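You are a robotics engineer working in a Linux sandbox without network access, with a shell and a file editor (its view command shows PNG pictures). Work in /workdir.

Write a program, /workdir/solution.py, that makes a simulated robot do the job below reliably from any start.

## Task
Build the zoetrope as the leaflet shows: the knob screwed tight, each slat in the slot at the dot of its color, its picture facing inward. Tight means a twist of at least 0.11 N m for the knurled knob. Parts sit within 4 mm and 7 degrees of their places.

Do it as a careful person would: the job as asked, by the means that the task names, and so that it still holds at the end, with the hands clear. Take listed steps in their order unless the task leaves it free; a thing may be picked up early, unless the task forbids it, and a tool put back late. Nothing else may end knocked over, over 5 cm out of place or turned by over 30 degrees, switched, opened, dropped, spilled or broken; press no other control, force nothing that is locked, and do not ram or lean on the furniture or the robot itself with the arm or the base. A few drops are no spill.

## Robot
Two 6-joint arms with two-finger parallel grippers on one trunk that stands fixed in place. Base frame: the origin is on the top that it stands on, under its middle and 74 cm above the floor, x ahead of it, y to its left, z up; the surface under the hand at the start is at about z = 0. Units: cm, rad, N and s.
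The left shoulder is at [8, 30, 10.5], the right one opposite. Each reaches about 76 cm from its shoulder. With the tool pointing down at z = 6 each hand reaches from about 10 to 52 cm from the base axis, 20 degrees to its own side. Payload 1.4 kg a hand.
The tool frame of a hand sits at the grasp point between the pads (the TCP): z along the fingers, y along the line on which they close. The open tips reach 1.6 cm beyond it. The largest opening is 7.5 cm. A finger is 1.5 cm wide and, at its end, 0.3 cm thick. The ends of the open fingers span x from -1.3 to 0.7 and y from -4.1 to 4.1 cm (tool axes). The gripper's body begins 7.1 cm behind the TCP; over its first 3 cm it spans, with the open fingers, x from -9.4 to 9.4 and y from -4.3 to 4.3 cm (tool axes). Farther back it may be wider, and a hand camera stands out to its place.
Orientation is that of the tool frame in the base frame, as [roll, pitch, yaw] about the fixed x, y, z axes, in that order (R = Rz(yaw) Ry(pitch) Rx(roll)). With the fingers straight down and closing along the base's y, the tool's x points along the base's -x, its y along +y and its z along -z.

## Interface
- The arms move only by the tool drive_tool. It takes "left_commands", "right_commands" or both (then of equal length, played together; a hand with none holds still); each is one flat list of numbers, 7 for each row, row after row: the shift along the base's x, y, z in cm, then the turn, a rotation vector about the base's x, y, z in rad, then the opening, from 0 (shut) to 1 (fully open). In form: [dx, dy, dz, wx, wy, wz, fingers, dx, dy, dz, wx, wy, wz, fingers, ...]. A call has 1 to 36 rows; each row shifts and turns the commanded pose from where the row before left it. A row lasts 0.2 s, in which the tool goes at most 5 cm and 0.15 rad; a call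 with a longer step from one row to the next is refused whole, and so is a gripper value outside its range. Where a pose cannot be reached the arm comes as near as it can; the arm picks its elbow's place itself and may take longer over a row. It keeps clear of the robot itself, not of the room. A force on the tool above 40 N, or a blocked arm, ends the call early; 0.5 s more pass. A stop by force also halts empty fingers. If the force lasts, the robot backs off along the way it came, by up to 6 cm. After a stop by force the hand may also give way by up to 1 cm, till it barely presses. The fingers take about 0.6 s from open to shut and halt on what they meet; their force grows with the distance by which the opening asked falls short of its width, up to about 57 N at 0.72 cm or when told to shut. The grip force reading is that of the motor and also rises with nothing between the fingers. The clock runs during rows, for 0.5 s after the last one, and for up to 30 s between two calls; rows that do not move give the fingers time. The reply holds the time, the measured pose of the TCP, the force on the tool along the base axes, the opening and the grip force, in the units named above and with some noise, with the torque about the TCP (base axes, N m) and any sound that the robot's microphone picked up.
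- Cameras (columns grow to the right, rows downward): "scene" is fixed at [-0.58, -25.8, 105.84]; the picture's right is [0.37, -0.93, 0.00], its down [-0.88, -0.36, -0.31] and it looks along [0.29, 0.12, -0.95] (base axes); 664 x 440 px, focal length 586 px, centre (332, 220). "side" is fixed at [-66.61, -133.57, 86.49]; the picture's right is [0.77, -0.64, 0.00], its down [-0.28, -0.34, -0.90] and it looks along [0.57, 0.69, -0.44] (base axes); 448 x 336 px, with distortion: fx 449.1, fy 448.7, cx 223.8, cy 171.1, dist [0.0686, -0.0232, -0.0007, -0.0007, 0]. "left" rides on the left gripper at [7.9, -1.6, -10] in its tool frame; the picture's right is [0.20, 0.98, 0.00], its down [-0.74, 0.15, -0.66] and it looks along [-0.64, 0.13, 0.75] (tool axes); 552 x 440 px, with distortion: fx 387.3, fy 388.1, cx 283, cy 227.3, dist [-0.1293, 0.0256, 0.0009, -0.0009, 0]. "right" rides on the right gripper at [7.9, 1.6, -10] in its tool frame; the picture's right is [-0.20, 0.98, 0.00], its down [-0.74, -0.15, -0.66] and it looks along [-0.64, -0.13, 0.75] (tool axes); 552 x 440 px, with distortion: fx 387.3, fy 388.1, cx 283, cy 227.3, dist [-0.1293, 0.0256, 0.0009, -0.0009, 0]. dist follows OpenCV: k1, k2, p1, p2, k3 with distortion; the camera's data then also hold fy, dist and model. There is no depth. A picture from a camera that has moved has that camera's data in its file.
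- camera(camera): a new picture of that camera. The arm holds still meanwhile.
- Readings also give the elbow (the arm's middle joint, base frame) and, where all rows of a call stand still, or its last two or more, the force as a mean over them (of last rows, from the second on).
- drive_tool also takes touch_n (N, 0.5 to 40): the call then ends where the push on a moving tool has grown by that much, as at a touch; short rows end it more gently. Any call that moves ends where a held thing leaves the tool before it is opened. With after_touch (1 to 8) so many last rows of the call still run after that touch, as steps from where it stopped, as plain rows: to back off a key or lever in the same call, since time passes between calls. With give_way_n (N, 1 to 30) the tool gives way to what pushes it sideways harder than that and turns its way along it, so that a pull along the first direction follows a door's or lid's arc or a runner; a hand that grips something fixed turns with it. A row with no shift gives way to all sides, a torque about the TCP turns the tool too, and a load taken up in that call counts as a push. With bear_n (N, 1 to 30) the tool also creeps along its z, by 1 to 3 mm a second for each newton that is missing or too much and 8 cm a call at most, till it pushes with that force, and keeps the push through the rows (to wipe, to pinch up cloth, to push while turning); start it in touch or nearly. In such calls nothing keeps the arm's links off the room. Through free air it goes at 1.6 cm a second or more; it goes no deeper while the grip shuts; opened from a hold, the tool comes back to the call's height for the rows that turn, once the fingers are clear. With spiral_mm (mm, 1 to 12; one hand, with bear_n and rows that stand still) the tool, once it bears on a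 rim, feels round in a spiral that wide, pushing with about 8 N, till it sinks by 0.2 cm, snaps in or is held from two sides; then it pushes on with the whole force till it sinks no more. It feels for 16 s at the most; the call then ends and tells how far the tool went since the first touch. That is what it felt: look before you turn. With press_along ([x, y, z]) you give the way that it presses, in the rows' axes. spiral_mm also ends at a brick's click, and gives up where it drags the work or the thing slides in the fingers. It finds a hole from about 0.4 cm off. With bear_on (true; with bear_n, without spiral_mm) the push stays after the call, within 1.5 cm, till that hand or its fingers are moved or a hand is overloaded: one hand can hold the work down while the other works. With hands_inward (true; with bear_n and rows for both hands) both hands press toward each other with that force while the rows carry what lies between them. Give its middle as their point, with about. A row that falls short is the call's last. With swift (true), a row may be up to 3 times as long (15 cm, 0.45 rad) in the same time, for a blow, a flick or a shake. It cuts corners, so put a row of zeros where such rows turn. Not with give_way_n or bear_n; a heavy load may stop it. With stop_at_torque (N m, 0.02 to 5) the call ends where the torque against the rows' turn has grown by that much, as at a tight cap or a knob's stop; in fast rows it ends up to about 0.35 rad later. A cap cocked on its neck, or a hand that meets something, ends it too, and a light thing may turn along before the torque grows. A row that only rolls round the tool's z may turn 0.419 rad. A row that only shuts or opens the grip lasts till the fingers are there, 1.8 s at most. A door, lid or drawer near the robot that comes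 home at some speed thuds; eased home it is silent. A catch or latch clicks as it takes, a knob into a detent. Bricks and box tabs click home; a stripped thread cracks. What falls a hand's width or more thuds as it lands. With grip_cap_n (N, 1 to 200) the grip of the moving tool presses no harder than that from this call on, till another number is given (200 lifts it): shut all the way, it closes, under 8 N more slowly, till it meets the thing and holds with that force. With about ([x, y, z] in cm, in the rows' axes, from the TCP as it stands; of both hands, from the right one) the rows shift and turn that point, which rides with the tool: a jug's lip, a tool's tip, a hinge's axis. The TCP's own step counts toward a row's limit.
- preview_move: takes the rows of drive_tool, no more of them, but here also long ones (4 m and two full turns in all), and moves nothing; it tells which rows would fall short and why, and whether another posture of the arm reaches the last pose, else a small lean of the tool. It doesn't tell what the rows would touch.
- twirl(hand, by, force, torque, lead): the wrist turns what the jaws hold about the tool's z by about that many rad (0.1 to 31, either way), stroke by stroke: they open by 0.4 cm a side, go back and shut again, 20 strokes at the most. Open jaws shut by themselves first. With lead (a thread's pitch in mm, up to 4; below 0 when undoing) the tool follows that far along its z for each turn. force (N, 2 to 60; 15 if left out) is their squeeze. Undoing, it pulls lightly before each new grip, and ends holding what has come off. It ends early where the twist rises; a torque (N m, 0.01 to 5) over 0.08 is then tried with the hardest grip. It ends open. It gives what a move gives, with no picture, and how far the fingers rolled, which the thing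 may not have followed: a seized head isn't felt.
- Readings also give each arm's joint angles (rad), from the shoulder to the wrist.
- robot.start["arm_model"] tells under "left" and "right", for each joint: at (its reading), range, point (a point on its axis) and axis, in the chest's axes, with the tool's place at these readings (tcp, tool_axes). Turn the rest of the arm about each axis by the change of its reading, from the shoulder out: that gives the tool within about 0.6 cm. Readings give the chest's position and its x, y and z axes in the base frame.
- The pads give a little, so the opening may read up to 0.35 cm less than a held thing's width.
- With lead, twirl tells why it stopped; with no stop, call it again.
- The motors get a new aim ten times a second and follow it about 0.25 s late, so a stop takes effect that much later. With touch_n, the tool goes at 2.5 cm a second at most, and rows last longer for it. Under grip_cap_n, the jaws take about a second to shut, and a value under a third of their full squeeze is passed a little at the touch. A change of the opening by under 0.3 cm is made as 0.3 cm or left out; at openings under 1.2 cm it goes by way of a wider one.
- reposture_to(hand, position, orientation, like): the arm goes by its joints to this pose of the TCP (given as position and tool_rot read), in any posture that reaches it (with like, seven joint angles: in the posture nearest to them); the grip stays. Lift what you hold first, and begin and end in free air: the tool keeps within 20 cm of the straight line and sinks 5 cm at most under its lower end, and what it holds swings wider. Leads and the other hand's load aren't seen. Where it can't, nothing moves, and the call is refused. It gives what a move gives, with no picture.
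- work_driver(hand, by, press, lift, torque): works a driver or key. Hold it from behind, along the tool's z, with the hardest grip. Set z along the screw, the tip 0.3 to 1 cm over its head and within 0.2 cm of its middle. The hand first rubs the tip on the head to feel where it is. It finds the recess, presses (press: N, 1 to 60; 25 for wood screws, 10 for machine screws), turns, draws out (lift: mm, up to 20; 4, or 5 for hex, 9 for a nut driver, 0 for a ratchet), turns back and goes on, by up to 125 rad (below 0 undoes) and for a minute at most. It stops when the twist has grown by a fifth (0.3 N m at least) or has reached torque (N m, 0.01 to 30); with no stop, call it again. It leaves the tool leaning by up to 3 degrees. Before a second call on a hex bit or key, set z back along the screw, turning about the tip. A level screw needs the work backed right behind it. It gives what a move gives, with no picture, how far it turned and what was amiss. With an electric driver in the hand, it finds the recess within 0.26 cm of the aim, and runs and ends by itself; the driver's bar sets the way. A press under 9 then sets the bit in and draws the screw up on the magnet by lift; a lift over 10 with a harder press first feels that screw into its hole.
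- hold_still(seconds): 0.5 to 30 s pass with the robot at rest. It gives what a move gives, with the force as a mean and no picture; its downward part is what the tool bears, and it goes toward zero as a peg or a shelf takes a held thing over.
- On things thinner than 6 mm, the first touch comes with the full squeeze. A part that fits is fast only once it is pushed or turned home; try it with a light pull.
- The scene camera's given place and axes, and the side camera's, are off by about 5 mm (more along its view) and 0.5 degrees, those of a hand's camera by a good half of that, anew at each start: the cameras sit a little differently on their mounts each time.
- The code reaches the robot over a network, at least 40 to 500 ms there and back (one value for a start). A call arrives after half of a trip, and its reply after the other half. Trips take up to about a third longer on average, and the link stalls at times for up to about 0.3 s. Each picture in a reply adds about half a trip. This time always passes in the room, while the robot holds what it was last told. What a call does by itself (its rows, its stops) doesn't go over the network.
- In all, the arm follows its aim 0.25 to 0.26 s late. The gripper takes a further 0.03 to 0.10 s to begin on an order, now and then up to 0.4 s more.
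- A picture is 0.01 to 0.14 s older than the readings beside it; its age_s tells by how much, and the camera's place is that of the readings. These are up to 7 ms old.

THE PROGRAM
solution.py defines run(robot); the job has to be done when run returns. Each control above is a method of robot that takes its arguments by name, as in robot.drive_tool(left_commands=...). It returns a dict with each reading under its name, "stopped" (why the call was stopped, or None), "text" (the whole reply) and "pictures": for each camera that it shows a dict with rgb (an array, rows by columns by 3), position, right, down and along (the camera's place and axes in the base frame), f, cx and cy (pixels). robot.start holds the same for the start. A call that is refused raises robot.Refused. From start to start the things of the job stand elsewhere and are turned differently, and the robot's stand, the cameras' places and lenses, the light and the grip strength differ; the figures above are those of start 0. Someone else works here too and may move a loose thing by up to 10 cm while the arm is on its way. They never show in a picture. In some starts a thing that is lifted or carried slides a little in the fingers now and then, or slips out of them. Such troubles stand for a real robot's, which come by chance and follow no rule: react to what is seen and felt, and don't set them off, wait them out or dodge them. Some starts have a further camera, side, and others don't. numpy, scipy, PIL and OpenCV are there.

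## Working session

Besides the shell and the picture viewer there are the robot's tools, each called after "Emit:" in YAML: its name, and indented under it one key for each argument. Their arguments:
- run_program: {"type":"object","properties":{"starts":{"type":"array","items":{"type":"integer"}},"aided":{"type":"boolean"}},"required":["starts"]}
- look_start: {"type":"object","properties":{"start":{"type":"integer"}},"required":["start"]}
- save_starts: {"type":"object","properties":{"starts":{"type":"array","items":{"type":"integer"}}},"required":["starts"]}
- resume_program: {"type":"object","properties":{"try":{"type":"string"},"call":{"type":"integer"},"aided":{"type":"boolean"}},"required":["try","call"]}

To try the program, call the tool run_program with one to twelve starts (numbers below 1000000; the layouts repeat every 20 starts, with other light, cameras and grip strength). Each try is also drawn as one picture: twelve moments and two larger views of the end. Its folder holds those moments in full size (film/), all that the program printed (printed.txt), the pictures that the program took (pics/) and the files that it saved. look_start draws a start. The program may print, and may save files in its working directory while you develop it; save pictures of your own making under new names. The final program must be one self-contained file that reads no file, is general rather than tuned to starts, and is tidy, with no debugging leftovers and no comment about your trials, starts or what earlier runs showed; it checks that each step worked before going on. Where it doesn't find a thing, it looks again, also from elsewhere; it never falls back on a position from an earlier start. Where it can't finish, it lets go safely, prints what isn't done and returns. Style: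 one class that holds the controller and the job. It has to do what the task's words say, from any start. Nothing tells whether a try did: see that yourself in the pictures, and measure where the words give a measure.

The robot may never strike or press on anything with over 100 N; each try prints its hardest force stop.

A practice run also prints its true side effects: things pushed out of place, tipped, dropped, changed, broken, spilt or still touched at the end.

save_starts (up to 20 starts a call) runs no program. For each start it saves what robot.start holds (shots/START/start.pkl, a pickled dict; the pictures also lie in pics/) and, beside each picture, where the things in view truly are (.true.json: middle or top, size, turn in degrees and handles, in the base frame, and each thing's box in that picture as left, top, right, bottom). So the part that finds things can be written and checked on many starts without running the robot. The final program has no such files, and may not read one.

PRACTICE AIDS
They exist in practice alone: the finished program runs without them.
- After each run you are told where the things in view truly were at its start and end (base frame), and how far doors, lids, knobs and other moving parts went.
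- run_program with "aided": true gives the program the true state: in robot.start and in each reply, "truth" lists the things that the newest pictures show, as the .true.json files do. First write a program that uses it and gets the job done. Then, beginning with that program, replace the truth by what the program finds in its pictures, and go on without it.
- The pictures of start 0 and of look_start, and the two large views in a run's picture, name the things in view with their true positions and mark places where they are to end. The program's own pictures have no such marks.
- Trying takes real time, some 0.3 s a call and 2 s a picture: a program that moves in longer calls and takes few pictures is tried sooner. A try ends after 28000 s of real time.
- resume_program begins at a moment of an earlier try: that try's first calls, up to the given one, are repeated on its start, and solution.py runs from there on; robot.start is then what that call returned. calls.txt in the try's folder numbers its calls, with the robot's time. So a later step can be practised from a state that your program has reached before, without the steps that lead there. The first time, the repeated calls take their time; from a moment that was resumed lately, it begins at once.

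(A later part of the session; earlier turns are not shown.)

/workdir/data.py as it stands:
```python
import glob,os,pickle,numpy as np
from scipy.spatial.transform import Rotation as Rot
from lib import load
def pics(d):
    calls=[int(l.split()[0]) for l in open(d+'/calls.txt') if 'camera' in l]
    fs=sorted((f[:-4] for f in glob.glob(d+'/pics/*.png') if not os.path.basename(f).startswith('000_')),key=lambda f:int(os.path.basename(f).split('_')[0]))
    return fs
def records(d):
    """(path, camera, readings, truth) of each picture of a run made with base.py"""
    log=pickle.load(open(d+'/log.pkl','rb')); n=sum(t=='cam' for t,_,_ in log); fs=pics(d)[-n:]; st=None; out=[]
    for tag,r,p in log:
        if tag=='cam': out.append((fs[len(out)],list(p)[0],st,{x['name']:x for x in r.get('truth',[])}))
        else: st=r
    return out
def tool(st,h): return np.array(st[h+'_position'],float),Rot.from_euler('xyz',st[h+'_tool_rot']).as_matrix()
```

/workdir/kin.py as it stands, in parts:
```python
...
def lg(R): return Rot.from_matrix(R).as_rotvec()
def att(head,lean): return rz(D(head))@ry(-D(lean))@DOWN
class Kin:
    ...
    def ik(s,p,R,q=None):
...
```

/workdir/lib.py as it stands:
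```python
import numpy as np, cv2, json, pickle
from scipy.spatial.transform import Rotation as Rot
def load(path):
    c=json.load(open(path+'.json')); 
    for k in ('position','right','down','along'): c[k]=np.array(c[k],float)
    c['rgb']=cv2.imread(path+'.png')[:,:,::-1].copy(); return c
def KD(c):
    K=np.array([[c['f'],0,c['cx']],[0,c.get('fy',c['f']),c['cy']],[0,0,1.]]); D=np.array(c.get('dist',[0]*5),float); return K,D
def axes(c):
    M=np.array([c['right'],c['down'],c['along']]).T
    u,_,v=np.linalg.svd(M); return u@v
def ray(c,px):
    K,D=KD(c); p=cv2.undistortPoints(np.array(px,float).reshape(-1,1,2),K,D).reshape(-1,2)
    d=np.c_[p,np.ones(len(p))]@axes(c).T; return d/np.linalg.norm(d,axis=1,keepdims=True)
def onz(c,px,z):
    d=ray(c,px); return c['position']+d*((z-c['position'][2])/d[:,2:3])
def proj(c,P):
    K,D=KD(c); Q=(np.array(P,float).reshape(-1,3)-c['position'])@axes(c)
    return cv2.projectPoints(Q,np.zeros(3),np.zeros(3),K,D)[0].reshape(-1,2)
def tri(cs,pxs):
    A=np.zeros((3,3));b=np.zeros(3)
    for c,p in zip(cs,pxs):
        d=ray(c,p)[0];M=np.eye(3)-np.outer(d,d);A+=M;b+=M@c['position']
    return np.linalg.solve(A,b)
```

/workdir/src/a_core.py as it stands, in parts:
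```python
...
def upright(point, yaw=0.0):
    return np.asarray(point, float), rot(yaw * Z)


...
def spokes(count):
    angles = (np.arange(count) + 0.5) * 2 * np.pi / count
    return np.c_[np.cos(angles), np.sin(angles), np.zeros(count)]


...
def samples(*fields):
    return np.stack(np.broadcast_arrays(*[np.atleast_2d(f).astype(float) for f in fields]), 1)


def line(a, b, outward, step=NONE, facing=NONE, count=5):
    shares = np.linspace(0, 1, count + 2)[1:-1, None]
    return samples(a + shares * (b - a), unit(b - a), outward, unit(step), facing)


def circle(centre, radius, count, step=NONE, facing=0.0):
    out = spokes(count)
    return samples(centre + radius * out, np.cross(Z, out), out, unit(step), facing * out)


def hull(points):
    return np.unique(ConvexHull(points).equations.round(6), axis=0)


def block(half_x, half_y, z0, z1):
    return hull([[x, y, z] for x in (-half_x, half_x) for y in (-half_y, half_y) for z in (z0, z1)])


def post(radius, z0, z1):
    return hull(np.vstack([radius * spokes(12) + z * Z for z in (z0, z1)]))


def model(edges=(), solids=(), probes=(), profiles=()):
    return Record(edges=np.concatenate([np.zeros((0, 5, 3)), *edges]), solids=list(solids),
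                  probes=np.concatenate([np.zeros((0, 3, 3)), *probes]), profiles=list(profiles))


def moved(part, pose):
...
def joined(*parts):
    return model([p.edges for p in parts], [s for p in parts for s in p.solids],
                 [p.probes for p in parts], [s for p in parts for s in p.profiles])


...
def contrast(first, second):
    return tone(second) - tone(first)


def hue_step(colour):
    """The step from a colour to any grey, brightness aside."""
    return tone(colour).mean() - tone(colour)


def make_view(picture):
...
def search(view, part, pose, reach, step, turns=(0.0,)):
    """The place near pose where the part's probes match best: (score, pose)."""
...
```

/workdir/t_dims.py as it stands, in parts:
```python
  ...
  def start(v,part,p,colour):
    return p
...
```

```bash
cd /workdir && cat > src/b_kit.py <<'EOF'


# ---------------------------------------------------------------- the kit

COLOURS = {"red": (170, 35, 35), "orange": (215, 105, 35), "yellow": (205, 175, 45), "green": (60, 135, 55),
           "teal": (45, 160, 150), "blue": (35, 70, 170), "purple": (100, 45, 135), "pink": (210, 115, 145),
           "brown": (100, 65, 45), "white": (200, 195, 190)}
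SLOT_ANGLE = {colour: -36 * DEG * k for k, colour in enumerate(COLOURS)}
LEAFLET_ORDER = ("orange", "red", "white", "brown", "pink", "yellow", "purple", "blue", "teal", "green")
DARK, TRAY_GREY = 55 * GREY, 130 * GREY

TRAY_FLOOR = 0.4
COLLAR_TOP, SPINDLE_TIP = 3.5, 9.2
BEARING_HEIGHT, PLATE_THICKNESS, HUB_TOP = 1.42, 0.57, 2.4
MOUNTED_PLATE = COLLAR_TOP + BEARING_HEIGHT + PLATE_THICKNESS
KNOB_SEAT = MOUNTED_PLATE + HUB_TOP + 0.1
SLOT_RADIUS, SOCKET_HEIGHT = 6.853, 1.27
SLAT_LENGTH, SLAT_HALF_WIDTH, SLAT_HALF_THICKNESS, TONGUE_HALF_WIDTH = 10.0, 1.9, 0.2, 1.25
TRAY_SOCKETS = [np.array([6.6 * (row - 1.5), 7.0 * (column - 1), 0.0]) for row, column in
                ((0, 0), (0, 1), (0, 2), (1, 0), (1, 1), (1, 2), (2, 1), (2, 2), (3, 0), (3, 2))]
TRAY_HALF_WIDTH = 12.5


def probe_ring(inner, outer, count, step):
    """Probes from one circle to another, each given as (radius, height)."""
    return samples(inner[0] * spokes(count) + inner[1] * Z, outer[0] * spokes(count) + outer[1] * Z, step)


def finger_model(opening):
    corners = np.array([[0.89, 2.34, -5.52], [0.78, 0.69, -1.3], [0.71, 0.23, 1.58],
                        [0.56, 0, 1.56], [-0.6, 0, 1.54], [-4.25, 0, -3.52]])
    root = [[0.9, 0, -1.3], [2, 0, -6], [2, 2.6, -7.5], [-4.5, 0, -7.5], [-4.5, 2.6, -7.5]]
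    edges, solids, probes = [], [moved(model(solids=[block(3.2, 5.0, -9, -6.6)]), upright(-1.2 * X)).solids[0]], []
    for side in (1, -1):
        a, b, c, d, e, f = corners * [1, side, 1] + side * opening / 2 * Y
        solids += [hull([b, c, d, e, f]), hull([a, b, f, *(root * np.array([1, side, 1]) + side * opening / 2 * Y)])]
        own = [line(0.7 * a + 0.3 * b, b, side * Y, GREY, count=10), line(b, c, side * Y, GREY, count=10),
               line(c, d, Z, GREY, count=2), line(d, e, -side * Y, GREY, count=4),
               line(e, 0.3 * e + 0.7 * f, -side * Y, GREY, count=12)]
        edges += own
        probes += [samples(s[:, 0] - gap * s[:, 2], s[:, 0] + gap * s[:, 2], contrast(DARK, TRAY_GREY))
                   for s in own for gap in (0.08, 0.2)]
    return model(edges, solids, probes)


def foot_model():
    body = [(6, 0), (6, 1.1), (1.4, 2.8)]
    return model([circle(COLLAR_TOP * Z, 1.4, 30), circle(2.8 * Z, 1.4, 30, facing=1)],
                 [post(1.4, 2, COLLAR_TOP), post(0.42, 3, 8), post(0.32, 8, SPINDLE_TIP)],
                 [probe_ring(inner, (7.2, 0.6), 16, contrast(DARK, TRAY_GREY)) for inner in ((5.0, 1.3), (2.8, 2.2))],
                 [(body, GREY), ([(0.405, 3.8), (0.405, 7.92)], NONE),
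                  ([(0.3, 8.2), (0.3, 9.08), (0.23, SPINDLE_TIP)], NONE)])


def brass_model(edges, profile):
    height = profile[-1][1]
    probes = [probe_ring((0.75, height * share), (2.2, 0.7), 8, hue_step(BRASS)) for share in (0.4, 0.8)]
    return model(edges, [], probes, [(profile, hue_step(BRASS))])


def bearing_model():
    top = BEARING_HEIGHT
    return brass_model([circle(top * Z, 0.51, 24)], [(1.195, 0), (1.25, 0.055), (1.25, top - 0.055), (1.195, top)])


def knob_model():
    dome = [(1.3 * np.cos(a), 1.45 + 0.65 * np.sin(a)) for a in np.array([0, 25, 45, 65, 80]) * DEG]
    return brass_model([circle(1.45 * Z, 1.28, 30, facing=1)], [(1.3, 0), *dome])


def standing_slat():
    """The room that a slat takes up in its socket, where it may lean."""
    return model(solids=[hull([[x * lean, y * SLAT_HALF_WIDTH, z] for x in (1, -1) for y in (1, -1)
                               for lean, z in ((0.3, SOCKET_HEIGHT), (0.9, SLAT_LENGTH))])])


def slat_model():
    """Origin under the tongue; the picture faces -x."""
    t, w, tongue, shoulder = SLAT_HALF_THICKNESS, SLAT_HALF_WIDTH, TONGUE_HALF_WIDTH, SOCKET_HEIGHT + 0.05
    edges = []
    for s in (1, -1):
        for u in (1, -1):
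            edges += [line(np.array([s * t, u * w, shoulder]), np.array([s * t, u * w, SLAT_LENGTH]), s * X + u * Y, count=20),
                      line(np.array([s * t, u * tongue, 0]), np.array([s * t, u * tongue, shoulder]), s * X + u * Y, count=4)]
        edges += [line(np.array([-t, s * y, z]), np.array([t, s * y, z]), s * Y + up * Z, facing=s * Y, count=4)
                  for y, z, up in ((w, SLAT_LENGTH, 1), (w, shoulder, -1), (tongue, 0, -1))]
    return model(edges, [block(t, w, shoulder, SLAT_LENGTH), block(t, tongue, 0, shoulder)])


def tray_model(filled):
    """The slats' tray, known by its dark sockets; filled lists those that hold a slat."""
    w, l, h = 0.61, 1.7, SOCKET_HEIGHT
    edges = []
    for s in (1, -1):
        for z, up in ((h, 1), (0, -1)):
            edges += [line(np.array([s * w, -l, z]), np.array([s * w, l, z]), s * X + up * Z, GREY, -up * s * X),
                      line(np.array([-w, s * l, z]), np.array([w, s * l, z]), s * Y + up * Z, GREY, -up * s * Y, 3)]
        edges += [line(np.array([s * w, u * l, 0]), np.array([s * w, u * l, h]), s * X + u * Y, GREY, count=2)
                  for u in (1, -1)]
    step = contrast(45 * GREY, TRAY_GREY)
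    probes = [samples([s * 0.4, u, 1.1], [s * 2.0, u, 0], step) for s in (1, -1) for u in (1, -1)]
    probes += [samples([0, u * 1.5, 1.0], [0, u * 3.1, 0], step) for u in (1, -1)]
    socket = model(edges, [block(w, l, 0, h)], probes)
    return joined(*[moved(joined(socket, standing_slat()) if k in filled else socket, upright(spot))
                    for k, spot in enumerate(TRAY_SOCKETS)])


def slot_pose(colour):
    """Where the slat of this colour stands on the disc."""
    turn = rot(SLOT_ANGLE[colour] * Z)
    return SLOT_RADIUS * turn[:, 0], turn


def disc_outline():
    """The disc as a dark round thing, however it is turned."""
    return model(probes=[probe_ring(inner, (9.2, 0.4), 20, contrast(DARK, TRAY_GREY)) for inner in ((7.0, 0.5), (3.2, 0))])


def disc_model(filled=(), with_knob=False):
    """Origin on the plate's top; x points to the red dot."""
    w, l, h = 0.578, 1.667, SOCKET_HEIGHT
    rim = []
    for s in (1, -1):
        rim += [line(np.array([s * w, -l, h]), np.array([s * w, l, h]), s * X, count=7),
                line(np.array([-w, s * l, h]), np.array([w, s * l, h]), s * Y, count=3)]
    parts = [model([circle(HUB_TOP * Z, 1.67, 30)], [post(1.7, 0, HUB_TOP), post(8.1, -PLATE_THICKNESS, -0.05)],
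                   profiles=[([(8, -PLATE_THICKNESS), (8, 0)], GREY)])]
    if with_knob:
        parts.append(model(solids=[post(1.4, HUB_TOP, HUB_TOP + 2.2)]))
    for colour, rgb in COLOURS.items():
        dot = (4.938 - SLOT_RADIUS) * X
        step = contrast(rgb, DARK)
        sector = model([*rim, circle(dot, 0.752, 20, step)], [block(w, l, 0, h)],
                       [samples(dot, dot + 1.3 * np.array([Y, -Y, -X]), step)])
        parts.append(moved(joined(sector, standing_slat()) if colour in filled else sector, slot_pose(colour)))
    return joined(*parts)
EOF
cat > M.py <<'EOF'
import glob
for f in sorted(glob.glob('/workdir/src/[abc]_*.py')): exec(compile(open(f).read(),f,'exec'))
EOF
cat > t_coarse.py <<'EOF'
from M import *
import M,pickle,json,time,sys
from data import records,tool as rtool
from lib import load
np.set_printoptions(precision=2,suppress=True,linewidth=200)
def wide(view,part,z,step,turns=(0.,),tile=7.):
    res=[search(view,part,upright([x,y,z]),tile,step,turns) for x in (17,31,45) for y in np.arange(-56,43,14)]
    return sorted(res,key=lambda r:-r[0])
def traypose(T):
    c=np.mean([x['centre'] for n,x in T.items() if 'slat' in n],0)-np.mean(TRAY_SOCKETS,0); return c
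items=[]
for s in range(20):
    T={}
    for f in glob.glob(f'shots/{s}/pics/*.true.json'):
        for x in json.load(open(f))['things']: T[x['name']]=x
    items.append((s,make_view(load(f'shots/{s}/pics/000_scene')),T))
for s in range(1,7):
    f,c,st,t=records(f'runs/007_start{s}')[0]; items.append((100+s,make_view(load(f)),items[s][2]))
for s,v,T in items:
    out=f'{s:3d}'
    for name,part,z,step,turns,tp in(('foot',foot_model(),0,.7,(0,),T['zoetrope foot']['centre']),('disc',disc_outline(),.97,.7,(0,),T['slotted disc']['centre']),
        ('tray',tray_model(range(10)),.4,.4,np.array([-4,0,4])*DEG,traypose(T)),('brass',bearing_model(),.4,.4,(0,),T['brass bearing']['centre'])):
        t=time.time(); r=wide(v,part,z,step,turns); d=[np.linalg.norm((x[1][0]-tp)[:2]) for x in r]
        if name=='brass': d=[min(a,np.linalg.norm((x[1][0]-T['knurled knob']['centre'])[:2])) for a,x in zip(d,r)]
        good=[(x[0],e) for x,e in zip(r,d) if e<2.5]; bad=[x for x,e in zip(r,d) if e>=2.5]
        out+=f' | {name} '+(f'{good[0][0]:.2f} d{good[0][1]:.1f}' if good else '---- ----')+f' x{bad[0][0]:.2f}@{bad[0][1][0][0]:3.0f},{bad[0][1][0][1]:3.0f} {time.time()-t:.1f}s'
    print(out)
EOF
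python3 t_coarse.py
```

```text
  0 | foot 0.87 d1.8 x0.53@ 51, 45 0.1s | disc 0.80 d1.6 x0.60@ 23,-19 0.1s | tray 0.68 d1.1 x0.45@ 29, 22 0.4s | brass 0.82 d1.7 x0.67@ 33, 44 0.1s
  1 | foot 0.64 d1.5 x0.63@ 24,-23 0.1s | disc 0.88 d0.7 x0.77@ 26,-22 0.1s | tray 0.75 d0.6 x0.56@ 16,-26 0.4s | brass 0.81 d0.5 x0.67@ 39, 39 0.1s
  2 | foot 0.88 d0.8 x0.67@ 15, 48 0.1s | disc 0.88 d0.8 x0.61@ 37,-13 0.1s | tray 0.42 d1.5 x0.41@ 29,-36 0.3s | brass 0.76 d0.9 x0.64@ 39, 38 0.1s
  3 | foot 0.88 d0.7 x0.64@ 14,-27 0.1s | disc 0.83 d0.9 x0.66@ 35,-18 0.1s | tray 0.52 d0.4 x0.44@ 45,-32 0.3s | brass 0.69 d0.7 x0.68@ 39, 39 0.1s
  4 | foot 0.88 d0.9 x0.69@ 25,-30 0.1s | disc 0.81 d0.9 x0.62@ 28,-30 0.1s | tray 0.69 d0.5 x0.53@ 22, 14 0.4s | brass 0.78 d0.7 x0.70@ 35, 43 0.1s
  5 | foot 0.71 d0.5 x0.67@ 26,-26 0.1s | disc 0.89 d1.1 x0.67@ 28,-24 0.1s | tray 0.69 d0.6 x0.37@ 31,  3 0.4s | brass 0.70 d0.4 x0.68@ 39, 40 0.1s
  6 | foot 0.88 d0.0 x0.55@ 52, 39 0.1s | disc ---- ---- x0.61@ 33,-16 0.1s | tray 0.73 d0.4 x0.44@ 29, 27 0.4s | brass 0.51 d0.2 x0.48@ 22, 30 0.1s
  7 | foot 0.82 d1.4 x0.70@ 16,-27 0.1s | disc 0.87 d1.0 x0.57@ 37,-21 0.1s | tray 0.66 d1.0 x0.49@ 42, 48 0.3s | brass 0.70 d1.0 x0.78@ 34, 45 0.1s
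  8 | foot 0.82 d0.4 x0.73@ 17,-27 0.1s | disc 0.88 d0.1 x0.56@ 36,-18 0.1s | tray 0.54 d1.0 x0.48@ 31,-39 0.3s | brass 0.75 d0.3 x0.63@ 38, 38 0.1s
  9 | foot 0.88 d1.1 x0.64@ 11, 46 0.1s | disc 0.57 d1.7 x0.63@ 11, 40 0.1s | tray 0.40 d1.1 x0.46@ 25,-50 0.4s | brass 0.73 d0.8 x0.29@ 23, 27 0.1s
 10 | foot 0.88 d0.5 x0.64@ 10,-41 0.1s | disc ---- ---- x0.61@ 46, 35 0.1s | tray 0.62 d1.1 x0.43@ 39, 44 0.4s | brass 0.77 d0.5 x0.34@ 24, 27 0.1s
 11 | foot 0.78 d2.1 x0.73@ 26,-26 0.1s | disc 0.89 d1.2 x0.70@ 29,-27 0.1s | tray 0.74 d1.1 x0.50@ 42, 10 0.5s | brass 0.82 d1.1 x0.60@ 41, 40 0.1s
 12 | foot 0.84 d0.8 x0.56@ 52, 43 0.1s | disc 0.67 d0.4 x0.61@ 27,-22 0.1s | tray 0.79 d0.3 x0.49@ 36, 22 0.4s | brass 0.84 d0.4 x0.65@ 34, 44 0.1s
 13 | foot 0.88 d0.7 x0.70@ 25,-27 0.1s | disc 0.89 d1.1 x0.64@ 26,-26 0.1s | tray 0.76 d1.0 x0.51@ 41, 14 0.4s | brass 0.80 d0.7 x0.65@ 43, 46 0.1s
 14 | foot 0.88 d0.6 x0.63@ 25, 48 0.1s | disc 0.76 d0.7 x0.62@ 28,-18 0.1s | tray 0.67 d1.1 x0.52@ 23, 14 0.4s | brass 0.77 d0.6 x0.69@ 39, 46 0.1s
 15 | foot 0.82 d1.0 x0.57@ 27,-42 0.1s | disc ---- ---- x0.74@ 25,-43 0.1s | tray 0.73 d1.0 x0.51@ 40,  9 0.4s | brass 0.73 d1.1 x0.62@ 39, 38 0.1s
 16 | foot 0.87 d0.9 x0.75@ 16,-27 0.1s | disc 0.87 d1.0 x0.59@ 37,-15 0.1s | tray 0.61 d0.1 x0.44@ 22, 14 0.3s | brass 0.74 d0.6 x0.72@ 34, 44 0.1s
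 17 | foot 0.88 d1.4 x0.73@ 32,-32 0.1s | disc 0.87 d1.5 x0.62@ 34,-32 0.1s | tray 0.76 d0.5 x0.47@ 39,-44 0.4s | brass 0.73 d1.2 x0.73@ 35, 40 0.1s
 18 | foot 0.88 d0.3 x0.81@ 20,-27 0.1s | disc 0.88 d0.3 x0.67@ 41,-15 0.1s | tray 0.74 d0.7 x0.49@ 29,  2 0.4s | brass 0.79 d0.5 x0.71@ 38, 39 0.1s
 19 | foot 0.87 d1.6 x0.49@ 52,-24 0.1s | disc 0.63 d1.0 x0.61@ 26,-19 0.1s | tray 0.71 d1.3 x0.46@ 37, 22 0.4s | brass 0.77 d1.4 x0.66@ 35, 45 0.1s
101 | foot 0.87 d0.7 x0.65@ 16,-23 0.1s | disc 0.74 d1.1 x0.62@ 42,-26 0.1s | tray 0.77 d0.6 x0.54@ 41,  9 0.4s | brass 0.82 d0.5 x0.68@ 39, 39 0.1s
102 | foot 0.88 d0.8 x0.52@ 37,-46 0.1s | disc 0.65 d0.6 x0.61@ 36,-13 0.1s | tray 0.43 d1.5 x0.36@ 12, 28 0.4s | brass 0.45 d0.9 x0.70@ 39, 38 0.1s
103 | foot 0.88 d0.7 x0.52@ 33,-52 0.1s | disc 0.71 d1.5 x0.60@ 34,-15 0.1s | tray 0.51 d0.4 x0.38@ 41, 17 0.4s | brass 0.75 d0.7 x0.72@ 44, 42 0.1s
104 | foot 0.88 d0.9 x0.77@ 16,-32 0.1s | disc ---- ---- x0.64@ 16,-35 0.1s | tray 0.69 d0.5 x0.53@ 22, 14 0.4s | brass 0.74 d1.0 x0.71@ 35, 43 0.1s
105 | foot 0.85 d1.2 x0.73@ 16,-29 0.1s | disc 0.73 d1.1 x0.58@ 31,-18 0.1s | tray 0.69 d0.6 x0.38@ 42,-43 0.4s | brass 0.79 d0.4 x0.73@ 39, 40 0.1s
106 | foot 0.88 d0.0 x0.62@ 18, 48 0.1s | disc 0.88 d0.4 x0.73@ 16,-48 0.1s | tray 0.73 d0.4 x0.44@ 13, 28 0.4s | brass 0.81 d0.4 x0.65@ 34, 49 0.1s
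```

```bash
cd /workdir && cat > t_reach2.py <<'EOF'
from kin import *
import pickle
st=pickle.load(open('shots/0/start.pkl','rb')); k=Kin(st,'left'); kr=Kin(st,'right')
for f in((22,-12.5),(20,-12.5),(18,-12.5),(22,-8),(20,-6)):
  for lean in(18,21):
    print(f,lean)
    for z,out in((13.85,0),(16.3,0),(16.3,3),(18.5,0),(20.5,3)):
        print('   ',z,out,' '.join(f'{k.ik(np.array([f[0]+(6.85+out)*np.cos(D(a)),f[1]+(6.85+out)*np.sin(D(a)),z]),att(a-90,lean))[1]:5.2f}' for a in range(-30,121,10)))
print('   az     ',' '.join(f'{a:5d}' for a in range(-30,121,10)))
for f in((22,-12.5),(20,-12.5),(20,-6),(42,-28),(40,-8)):
    print(f,[[round(kr.ik(np.array([*f,z]),att(h,0))[1],2) for h in(0,45)] for z in (6,9,12,14)])
EOF
python3 t_reach2.py
```

```text
(22, -12.5) 18
    13.85 0 -1.00 -1.00 -1.00  0.00  0.15  0.23  0.28  0.31  0.32  0.31  0.28  0.24  0.18  0.11  0.03 -0.05
    16.3 0 -1.00 -1.00 -1.00 -1.00 -1.00  0.08  0.15  0.19  0.21  0.20  0.17  0.13  0.07 -0.00 -0.08 -0.17
    16.3 3 -1.00 -1.00 -1.00 -1.00 -1.00  0.02  0.15  0.21  0.24  0.25  0.23  0.19  0.13  0.06 -0.02 -0.11
    18.5 0 -1.00 -1.00 -1.00 -1.00 -1.00 -1.00 -0.01  0.06  0.09  0.09  0.06  0.02 -0.04 -0.11 -0.20 -0.29
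    20.5 3 -1.00 -1.00 -1.00 -1.00 -1.00 -1.00 -1.00 -0.07  0.01  0.03  0.02 -0.01 -0.07 -0.14 -0.22 -0.32
(22, -12.5) 21
    13.85 0 -1.00 -1.00 -0.07  0.17  0.27  0.34  0.38  0.41  0.40  0.38  0.34  0.28  0.21  0.12  0.02 -0.08
    16.3 0 -1.00 -1.00 -1.00 -1.00  0.12  0.21  0.27  0.29  0.30  0.28  0.24  0.18  0.10  0.01 -0.09 -0.20
    16.3 3 -1.00 -1.00 -1.00 -1.00 -0.03  0.18  0.26  0.31  0.33  0.32  0.29  0.23  0.16  0.07 -0.03 -0.13
    18.5 0 -1.00 -1.00 -1.00 -1.00 -1.00  0.06  0.14  0.18  0.19  0.17  0.13  0.07 -0.01 -0.10 -0.21 -0.32
    20.5 3 -1.00 -1.00 -1.00 -1.00 -1.00 -1.00 -0.04  0.08  0.12  0.12  0.09  0.04 -0.04 -0.13 -0.23 -0.35
(20, -12.5) 18
    13.85 0 -1.00 -1.00 -1.00  0.11  0.21  0.27  0.31  0.33  0.34  0.32  0.29  0.24  0.18  0.10  0.03 -0.06
    16.3 0 -1.00 -1.00 -1.00 -1.00  0.04  0.14  0.19  0.22  0.23  0.21  0.18  0.13  0.07 -0.00 -0.09 -0.17
    16.3 3 -1.00 -1.00 -1.00 -1.00 -1.00  0.11  0.19  0.24  0.26  0.26  0.23  0.19  0.12  0.05 -0.03 -0.12
    18.5 0 -1.00 -1.00 -1.00 -1.00 -1.00 -0.04  0.06  0.10  0.11  0.10  0.07  0.03 -0.04 -0.11 -0.20 -0.29
    20.5 3 -1.00 -1.00 -1.00 -1.00 -1.00 -1.00 -0.15 -0.00  0.04  0.05  0.03 -0.01 -0.07 -0.14 -0.23 -0.32
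(20, -12.5) 21
    13.85 0 -1.00 -1.00  0.12  0.24  0.32  0.37  0.41  0.42  0.41  0.39  0.34  0.28  0.20  0.11  0.01 -0.09
    16.3 0 -1.00 -1.00 -1.00  0.07  0.18  0.25  0.29  0.31  0.31  0.28  0.24  0.17  0.09  0.00 -0.10 -0.20
    16.3 3 -1.00 -1.00 -1.00 -1.00  0.12  0.23  0.30  0.33  0.34  0.32  0.29  0.23  0.15  0.06 -0.04 -0.14
    18.5 0 -1.00 -1.00 -1.00 -1.00  0.01  0.12  0.18  0.20  0.20  0.18  0.13  0.07 -0.01 -0.11 -0.21 -0.32
    20.5 3 -1.00 -1.00 -1.00 -1.00 -1.00 -1.00  0.05  0.11  0.14  0.13  0.09  0.03 -0.04 -0.14 -0.24 -0.35
(18, -12.5) 18
    13.85 0 -1.00 -1.00  0.06  0.17  0.25  0.30  0.34  0.35  0.35  0.33  0.29  0.23  0.17  0.10  0.02 -0.06
    16.3 0 -1.00 -1.00 -1.00 -0.01  0.11  0.18  0.22  0.24  0.24  0.22  0.18  0.13  0.06 -0.01 -0.09 -0.18
    16.3 3 -1.00 -1.00 -1.00 -1.00  0.04  0.16  0.23  0.26  0.27  0.26  0.23  0.18  0.12  0.04 -0.04 -0.13
    18.5 0 -1.00 -1.00 -1.00 -1.00 -0.11  0.04  0.10  0.12  0.13  0.11  0.08  0.02 -0.04 -0.12 -0.20 -0.29
    20.5 3 -1.00 -1.00 -1.00 -1.00 -1.00 -1.00 -0.04  0.04  0.07  0.06  0.04 -0.01 -0.08 -0.15 -0.24 -0.33
(18, -12.5) 21
    13.85 0 -1.00  0.03  0.19  0.28  0.35  0.40  0.43  0.43  0.42  0.39  0.34  0.27  0.19  0.10  0.00 -0.10
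    16.3 0 -1.00 -1.00 -0.02  0.14  0.23  0.28  0.32  0.33  0.31  0.28  0.23  0.16  0.08 -0.01 -0.11 -0.21
    16.3 3 -1.00 -1.00 -1.00  0.01  0.18  0.27  0.32  0.35  0.35  0.33  0.28  0.21  0.13  0.04 -0.06 -0.16
    18.5 0 -1.00 -1.00 -1.00 -0.08  0.09  0.16  0.21  0.22  0.21  0.18  0.13  0.06 -0.02 -0.12 -0.22 -0.33
    20.5 3 -1.00 -1.00 -1.00 -1.00 -1.00 -0.01  0.10  0.14  0.15  0.13  0.09  0.03 -0.06 -0.15 -0.26 -0.37
(22, -8) 18
    13.85 0 -0.09  0.05  0.16  0.24  0.30  0.35  0.38  0.40  0.40  0.39  0.36  0.31  0.26  0.19  0.12  0.04
    16.3 0 -1.00 -1.00 -0.00  0.10  0.18  0.24  0.27  0.29  0.30  0.29  0.26  0.21  0.15  0.09  0.01 -0.06
    16.3 3 -1.00 -1.00 -1.00 -0.02  0.12  0.21  0.27  0.30  0.32  0.31  0.29  0.25  0.19  0.12  0.04 -0.04
    18.5 0 -1.00 -1.00 -1.00 -0.06  0.05  0.12  0.17  0.19  0.20  0.19  0.16  0.12  0.06 -0.01 -0.09 -0.16
    20.5 3 -1.00 -1.00 -1.00 -1.00 -1.00 -0.06  0.04  0.10  0.12  0.13  0.11  0.07  0.01 -0.06 -0.14 -0.22
(22, -8) 21
    13.85 0  0.01  0.14  0.24  0.32  0.39  0.43  0.47  0.48  0.47  0.45  0.41  0.35  0.28  0.20  0.11  0.02
    16.3 0 -1.00 -0.03  0.10  0.20  0.27  0.33  0.36  0.38  0.37  0.35  0.31  0.25  0.18  0.10  0.01 -0.09
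    16.3 3 -1.00 -1.00 -0.15  0.11  0.22  0.30  0.35  0.38  0.39  0.38  0.34  0.29  0.22  0.13  0.04 -0.06
    18.5 0 -1.00 -1.00 -0.07  0.07  0.16  0.22  0.26  0.28  0.28  0.26  0.22  0.16  0.09  0.00 -0.09 -0.19
    20.5 3 -1.00 -1.00 -1.00 -1.00 -0.08  0.07  0.15  0.19  0.20  0.20  0.16  0.11  0.04 -0.05 -0.14 -0.24
(20, -6) 18
    13.85 0  0.10  0.18  0.25  0.31  0.36  0.40  0.43  0.44  0.43  0.41  0.38  0.33  0.27  0.20  0.13  0.05
    16.3 0 -0.05  0.05  0.13  0.20  0.26  0.30  0.32  0.33  0.33  0.31  0.28  0.23  0.17  0.10  0.03 -0.05
    16.3 3 -1.00 -0.14  0.03  0.14  0.22  0.28  0.32  0.34  0.35  0.33  0.30  0.26  0.19  0.12  0.04 -0.03
    18.5 0 -1.00 -0.11  0.01  0.09  0.15  0.20  0.22  0.24  0.24  0.22  0.18  0.14  0.08  0.01 -0.07 -0.14
    20.5 3 -1.00 -1.00 -1.00 -0.21 -0.02  0.07  0.12  0.15  0.16  0.15  0.13  0.08  0.02 -0.05 -0.13 -0.21
(20, -6) 21
    13.85 0  0.15  0.24  0.32  0.39  0.44  0.48  0.50  0.51  0.50  0.47  0.42  0.36  0.29  0.21  0.12  0.03
    16.3 0  0.02  0.12  0.21  0.28  0.34  0.38  0.40  0.41  0.40  0.37  0.32  0.26  0.19  0.11  0.02 -0.07
    16.3 3 -1.00 -0.01  0.12  0.22  0.30  0.36  0.40  0.41  0.41  0.39  0.35  0.29  0.21  0.13  0.03 -0.06
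    18.5 0 -0.16 -0.01  0.09  0.17  0.23  0.28  0.30  0.31  0.30  0.28  0.23  0.17  0.10  0.01 -0.08 -0.16
    20.5 3 -1.00 -1.00 -1.00 -0.03  0.08  0.16  0.21  0.23  0.23  0.22  0.18  0.12  0.04 -0.05 -0.14 -0.24
   az        -30   -20   -10     0    10    20    30    40    50    60    70    80    90   100   110   120
(22, -12.5) [[np.float64(0.48), np.float64(0.48)], [np.float64(0.36), np.float64(0.36)], [np.float64(0.24), np.float64(0.24)], [np.float64(0.16), np.float64(0.16)]]
(20, -12.5) [[np.float64(0.48), np.float64(0.48)], [np.float64(0.36), np.float64(0.36)], [np.float64(0.24), np.float64(0.24)], [np.float64(0.16), np.float64(0.16)]]
(20, -6) [[np.float64(0.47), np.float64(0.46)], [np.float64(0.35), np.float64(0.34)], [np.float64(0.23), np.float64(0.22)], [np.float64(0.15), np.float64(0.14)]]
(42, -28) [[np.float64(0.33), np.float64(0.35)], [np.float64(0.22), np.float64(0.24)], [np.float64(0.1), np.float64(0.12)], [np.float64(0.01), np.float64(0.03)]]
(40, -8) [[np.float64(0.23), np.float64(0.21)], [np.float64(0.11), np.float64(0.09)], [np.float64(-0.03), np.float64(-0.06)], [np.float64(-0.15), np.float64(-0.2)]]
```

```bash
cd /workdir && cat kin.py > solution.py && cat >> solution.py <<'EOF'
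def run(robot):
    st=robot.start; p0=np.array(st['right_position']); R0=Rot.from_euler('xyz',st['right_tool_rot']).as_matrix(); out=open('prev.txt','w'); first=True
    for rad in (11,12.5,14,16,18):
      for az in (-20,20):
        line=f'{rad} {az}: '
        for h in range(-100,101,25):
            p=np.array([6+rad*np.cos(D(az)),-30+rad*np.sin(D(az)),12]); R=att(az+h,0)
            rows=[0,0,0,*lg(R@R0.T),.6,*(p-p0),0,0,0,.6,0,0,-4,0,0,0,.6,0,0,-5.7,0,0,0,.6]
            r=robot.preview_move(right_commands=[float(x) for x in rows])
            t=r['text']; line+=f"{h}:{'ok' if 'short' not in t and 'meet' not in t else 'NO'} "
            print(rad,az,h,r,file=out)
        print(line)
EOF
```

```text
(no output)
```

Emit:
run_program:
  starts: [0]
  aided: true

```text
start 0: the program ran to its end; ended at 6 s after 90 calls; force stops 0; side effects: none; picture: runs/008_start0/film.png
truly, at the start (base frame, cm): zoetrope foot middle [26.3, -18.4, 4.6], turned -7.0 degrees; brass bearing middle [20.0, -38.1, 1.1], turned 88.0 degrees; slotted disc middle [33.3, -43.6, 1.9], turned -92.0 degrees; red slat middle [26.4, 14.5, 5.4], turned -90.0 degrees; orange slat middle [39.6, 21.5, 5.4], turned -90.0 degrees; yellow slat middle [19.8, 21.5, 5.4], turned -90.0 degrees; green slat middle [33.0, 14.5, 5.4], turned -90.0 degrees; teal slat middle [19.8, 7.5, 5.4], turned -90.0 degrees; blue slat middle [39.6, 7.5, 5.4], turned -90.0 degrees; purple slat middle [26.4, 7.5, 5.4], turned -90.0 degrees; pink slat middle [19.8, 14.5, 5.4], turned -90.0 degrees; brown slat middle [33.0, 21.5, 5.4], turned -90.0 degrees; white slat middle [26.4, 21.5, 5.4], turned -90.0 degrees; knurled knob middle [19.6, -48.1, 1.5], turned 88.0 degrees; green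 audio plug middle [39.1, 33.4, 1.1], turned 90.0 degrees; green audio plug middle [34.1, 31.0, 1.1], turned 90.0 degrees
truly, at the end (base frame, cm): zoetrope foot middle [26.3, -18.4, 4.6], turned -7.0 degrees; brass bearing middle [20.0, -38.1, 1.1], turned 88.0 degrees; slotted disc middle [33.3, -43.6, 1.9], turned -92.0 degrees; red slat middle [26.4, 14.5, 5.4], turned -90.0 degrees; orange slat middle [39.6, 21.5, 5.4], turned -90.0 degrees; yellow slat middle [19.8, 21.5, 5.4], turned -90.0 degrees; green slat middle [33.0, 14.5, 5.4], turned -90.0 degrees; teal slat middle [19.8, 7.5, 5.4], turned -90.0 degrees; blue slat middle [39.6, 7.5, 5.4], turned -90.0 degrees; purple slat middle [26.4, 7.5, 5.4], turned -90.0 degrees; pink slat middle [19.8, 14.5, 5.4], turned -90.0 degrees; brown slat middle [33.0, 21.5, 5.4], turned -90.0 degrees; white slat middle [26.4, 21.5, 5.4], turned -90.0 degrees; knurled knob middle [19.6, -48.1, 1.5], turned 88.0 degrees; green audio plug middle [39.1, 33.4, 1.1], turned 90.0 degrees; green audio plug middle [34.1, 31.0, 1.1], turned 90.0 degrees
11 -20: -100:NO -75:NO -50:NO -25:ok 0:NO 25:NO 50:NO 75:NO 100:NO 
11 20: -100:NO -75:NO -50:ok -25:NO 0:NO 25:NO 50:NO 75:NO 100:NO 
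12.5 -20: -100:NO -75:NO -50:ok -25:ok 0:NO 25:NO 50:ok 75:NO 100:NO 
12.5 20: -100:NO -75:NO -50:ok -25:ok 0:NO 25:NO 50:ok 75:NO 100:NO 
14 -20: -100:ok -75:ok -50:ok -25:ok 0:NO 25:NO 50:ok 75:ok 100:ok 
14 20: -100:ok -75:ok -50:ok -25:ok 0:NO 25:NO 50:ok 75:ok 100:ok 
16 -20: -100:ok -75:ok -50:ok -25:ok 0:NO 25:ok 50:ok 75:ok 100:ok 
16 20: -100:ok -75:ok -50:ok -25:ok 0:NO 25:ok 50:ok 75:ok 100:ok 
18 -20: -100:ok -75:ok -50:ok -25:ok 0:ok 25:ok 50:ok 75:ok 100:ok 
18 20: -100:ok -75:ok -50:ok -25:ok 0:ok 25:ok 50:ok 75:ok 100:ok
```

```bash
cd /workdir && grep -E "^(11 -20 (-75|-50|-25|0|75)|14 20 (0|25|50)) " runs/008_start0/prev.txt | cut -c1-700
```

```text
11 -20 -75 {'stopped': None, 'text': "right hand would fall short: row 2, 3, 4 (row 2: the arm would meet the robot's body; short by 0.3 cm and 0.0 rad; no clear posture reaches the last pose from here; it does with the tool turned by [0.052, 0.524, 0.0] rad about the base axes)", 'right hand would fall short': "row 2, 3, 4 (row 2: the arm would meet the robot's body; short by 0.3 cm and 0.0 rad; no clear posture reaches the last pose from here; it does with the tool turned by [0.052, 0.524, 0.0] rad about the base axes)", 'truth': [{'name': 'zoetrope foot', 'centre': [26.3, -18.4, 4.6], 'size': [12.0, 12.0, 9.2], 'yaw': -7.0, 'tilt': 0, 'foot_top_z': [0.0, 9.2]}, {'name': 'brass bearing', '
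11 -20 -50 {'stopped': None, 'text': "right hand would fall short: row 4 (row 4: the arm would meet the robot's body; short by 2.3 cm and 0.0 rad; another posture of the arm reaches the last pose)", 'right hand would fall short': "row 4 (row 4: the arm would meet the robot's body; short by 2.3 cm and 0.0 rad; another posture of the arm reaches the last pose)", 'truth': [{'name': 'zoetrope foot', 'centre': [26.3, -18.4, 4.6], 'size': [12.0, 12.0, 9.2], 'yaw': -7.0, 'tilt': 0, 'foot_top_z': [0.0, 9.2]}, {'name': 'brass bearing', 'centre': [20.0, -38.1, 1.1], 'size': [2.6, 2.5, 1.4], 'yaw': 88.0, 'tilt': 0, 'foot_top_z': [0.4, 1.8]}, {'name': 'slotted disc', 'centre': [33.3, -43.6, 1.9], 'size'
11 -20 -25 {'stopped': None, 'text': 'every row is in reach', 'every row is in reach': '', 'truth': [{'name': 'zoetrope foot', 'centre': [26.3, -18.4, 4.6], 'size': [12.0, 12.0, 9.2], 'yaw': -7.0, 'tilt': 0, 'foot_top_z': [0.0, 9.2]}, {'name': 'brass bearing', 'centre': [20.0, -38.1, 1.1], 'size': [2.6, 2.5, 1.4], 'yaw': 88.0, 'tilt': 0, 'foot_top_z': [0.4, 1.8]}, {'name': 'slotted disc', 'centre': [33.3, -43.6, 1.9], 'size': [16.0, 16.0, 3.0], 'yaw': -92.0, 'tilt': 0, 'foot_top_z': [0.4, 3.4]}, {'name': 'red slat', 'centre': [26.4, 14.5, 5.4], 'size': [3.8, 0.4, 10.0], 'yaw': -90.0, 'tilt': 3, 'foot_top_z': [0.4, 10.4]}, {'name': 'orange slat', 'centre': [39.6, 21.5, 5.4], 'size': [3.8, 0.4
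11 -20 0 {'stopped': None, 'text': "right hand would fall short: row 3, 4 (row 3: the arm would meet the robot's body; short by 1.5 cm and 0.0 rad; no clear posture reaches the last pose from here; it does with the tool turned by [-0.227, 0.471, 0.0] rad about the base axes)", 'right hand would fall short': "row 3, 4 (row 3: the arm would meet the robot's body; short by 1.5 cm and 0.0 rad; no clear posture reaches the last pose from here; it does with the tool turned by [-0.227, 0.471, 0.0] rad about the base axes)", 'truth': [{'name': 'zoetrope foot', 'centre': [26.3, -18.4, 4.6], 'size': [12.0, 12.0, 9.2], 'yaw': -7.0, 'tilt': 0, 'foot_top_z': [0.0, 9.2]}, {'name': 'brass bearing', 'centre
11 -20 75 {'stopped': None, 'text': "right hand would fall short: row 3, 4 (row 3: the arm would meet the robot's body; short by 2.6 cm and 0.0 rad; no clear posture reaches the last pose from here; it does with the tool turned by [-0.436, 0.297, 0.0] rad about the base axes)", 'right hand would fall short': "row 3, 4 (row 3: the arm would meet the robot's body; short by 2.6 cm and 0.0 rad; no clear posture reaches the last pose from here; it does with the tool turned by [-0.436, 0.297, 0.0] rad about the base axes)", 'truth': [{'name': 'zoetrope foot', 'centre': [26.3, -18.4, 4.6], 'size': [12.0, 12.0, 9.2], 'yaw': -7.0, 'tilt': 0, 'foot_top_z': [0.0, 9.2]}, {'name': 'brass bearing', 'centr
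14 20 0 {'stopped': None, 'text': "right hand would fall short: row 4 (row 4: the arm would meet the robot's body; short by 4.4 cm and 0.0 rad; no clear posture reaches the last pose from here; it does with the tool turned by [-0.244, 0.105, 0.0] rad about the base axes)", 'right hand would fall short': "row 4 (row 4: the arm would meet the robot's body; short by 4.4 cm and 0.0 rad; no clear posture reaches the last pose from here; it does with the tool turned by [-0.244, 0.105, 0.0] rad about the base axes)", 'truth': [{'name': 'zoetrope foot', 'centre': [26.3, -18.4, 4.6], 'size': [12.0, 12.0, 9.2], 'yaw': -7.0, 'tilt': 0, 'foot_top_z': [0.0, 9.2]}, {'name': 'brass bearing', 'centre': [20.
14 20 25 {'stopped': None, 'text': "right hand would fall short: row 4 (row 4: the arm would meet the robot's body; short by 4.3 cm and 0.0 rad; no clear posture reaches the last pose from here; it does with the tool turned by [-0.192, 0.192, 0.0] rad about the base axes)", 'right hand would fall short': "row 4 (row 4: the arm would meet the robot's body; short by 4.3 cm and 0.0 rad; no clear posture reaches the last pose from here; it does with the tool turned by [-0.192, 0.192, 0.0] rad about the base axes)", 'truth': [{'name': 'zoetrope foot', 'centre': [26.3, -18.4, 4.6], 'size': [12.0, 12.0, 9.2], 'yaw': -7.0, 'tilt': 0, 'foot_top_z': [0.0, 9.2]}, {'name': 'brass bearing', 'centre': [20
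14 20 50 {'stopped': None, 'text': 'every row is in reach', 'every row is in reach': '', 'truth': [{'name': 'zoetrope foot', 'centre': [26.3, -18.4, 4.6], 'size': [12.0, 12.0, 9.2], 'yaw': -7.0, 'tilt': 0, 'foot_top_z': [0.0, 9.2]}, {'name': 'brass bearing', 'centre': [20.0, -38.1, 1.1], 'size': [2.6, 2.5, 1.4], 'yaw': 88.0, 'tilt': 0, 'foot_top_z': [0.4, 1.8]}, {'name': 'slotted disc', 'centre': [33.3, -43.6, 1.9], 'size': [16.0, 16.0, 3.0], 'yaw': -92.0, 'tilt': 0, 'foot_top_z': [0.4, 3.4]}, {'name': 'red slat', 'centre': [26.4, 14.5, 5.4], 'size': [3.8, 0.4, 10.0], 'yaw': -90.0, 'tilt': 3, 'foot_top_z': [0.4, 10.4]}, {'name': 'orange slat', 'centre': [39.6, 21.5, 5.4], 'size': [3.8, 0.4, 
```

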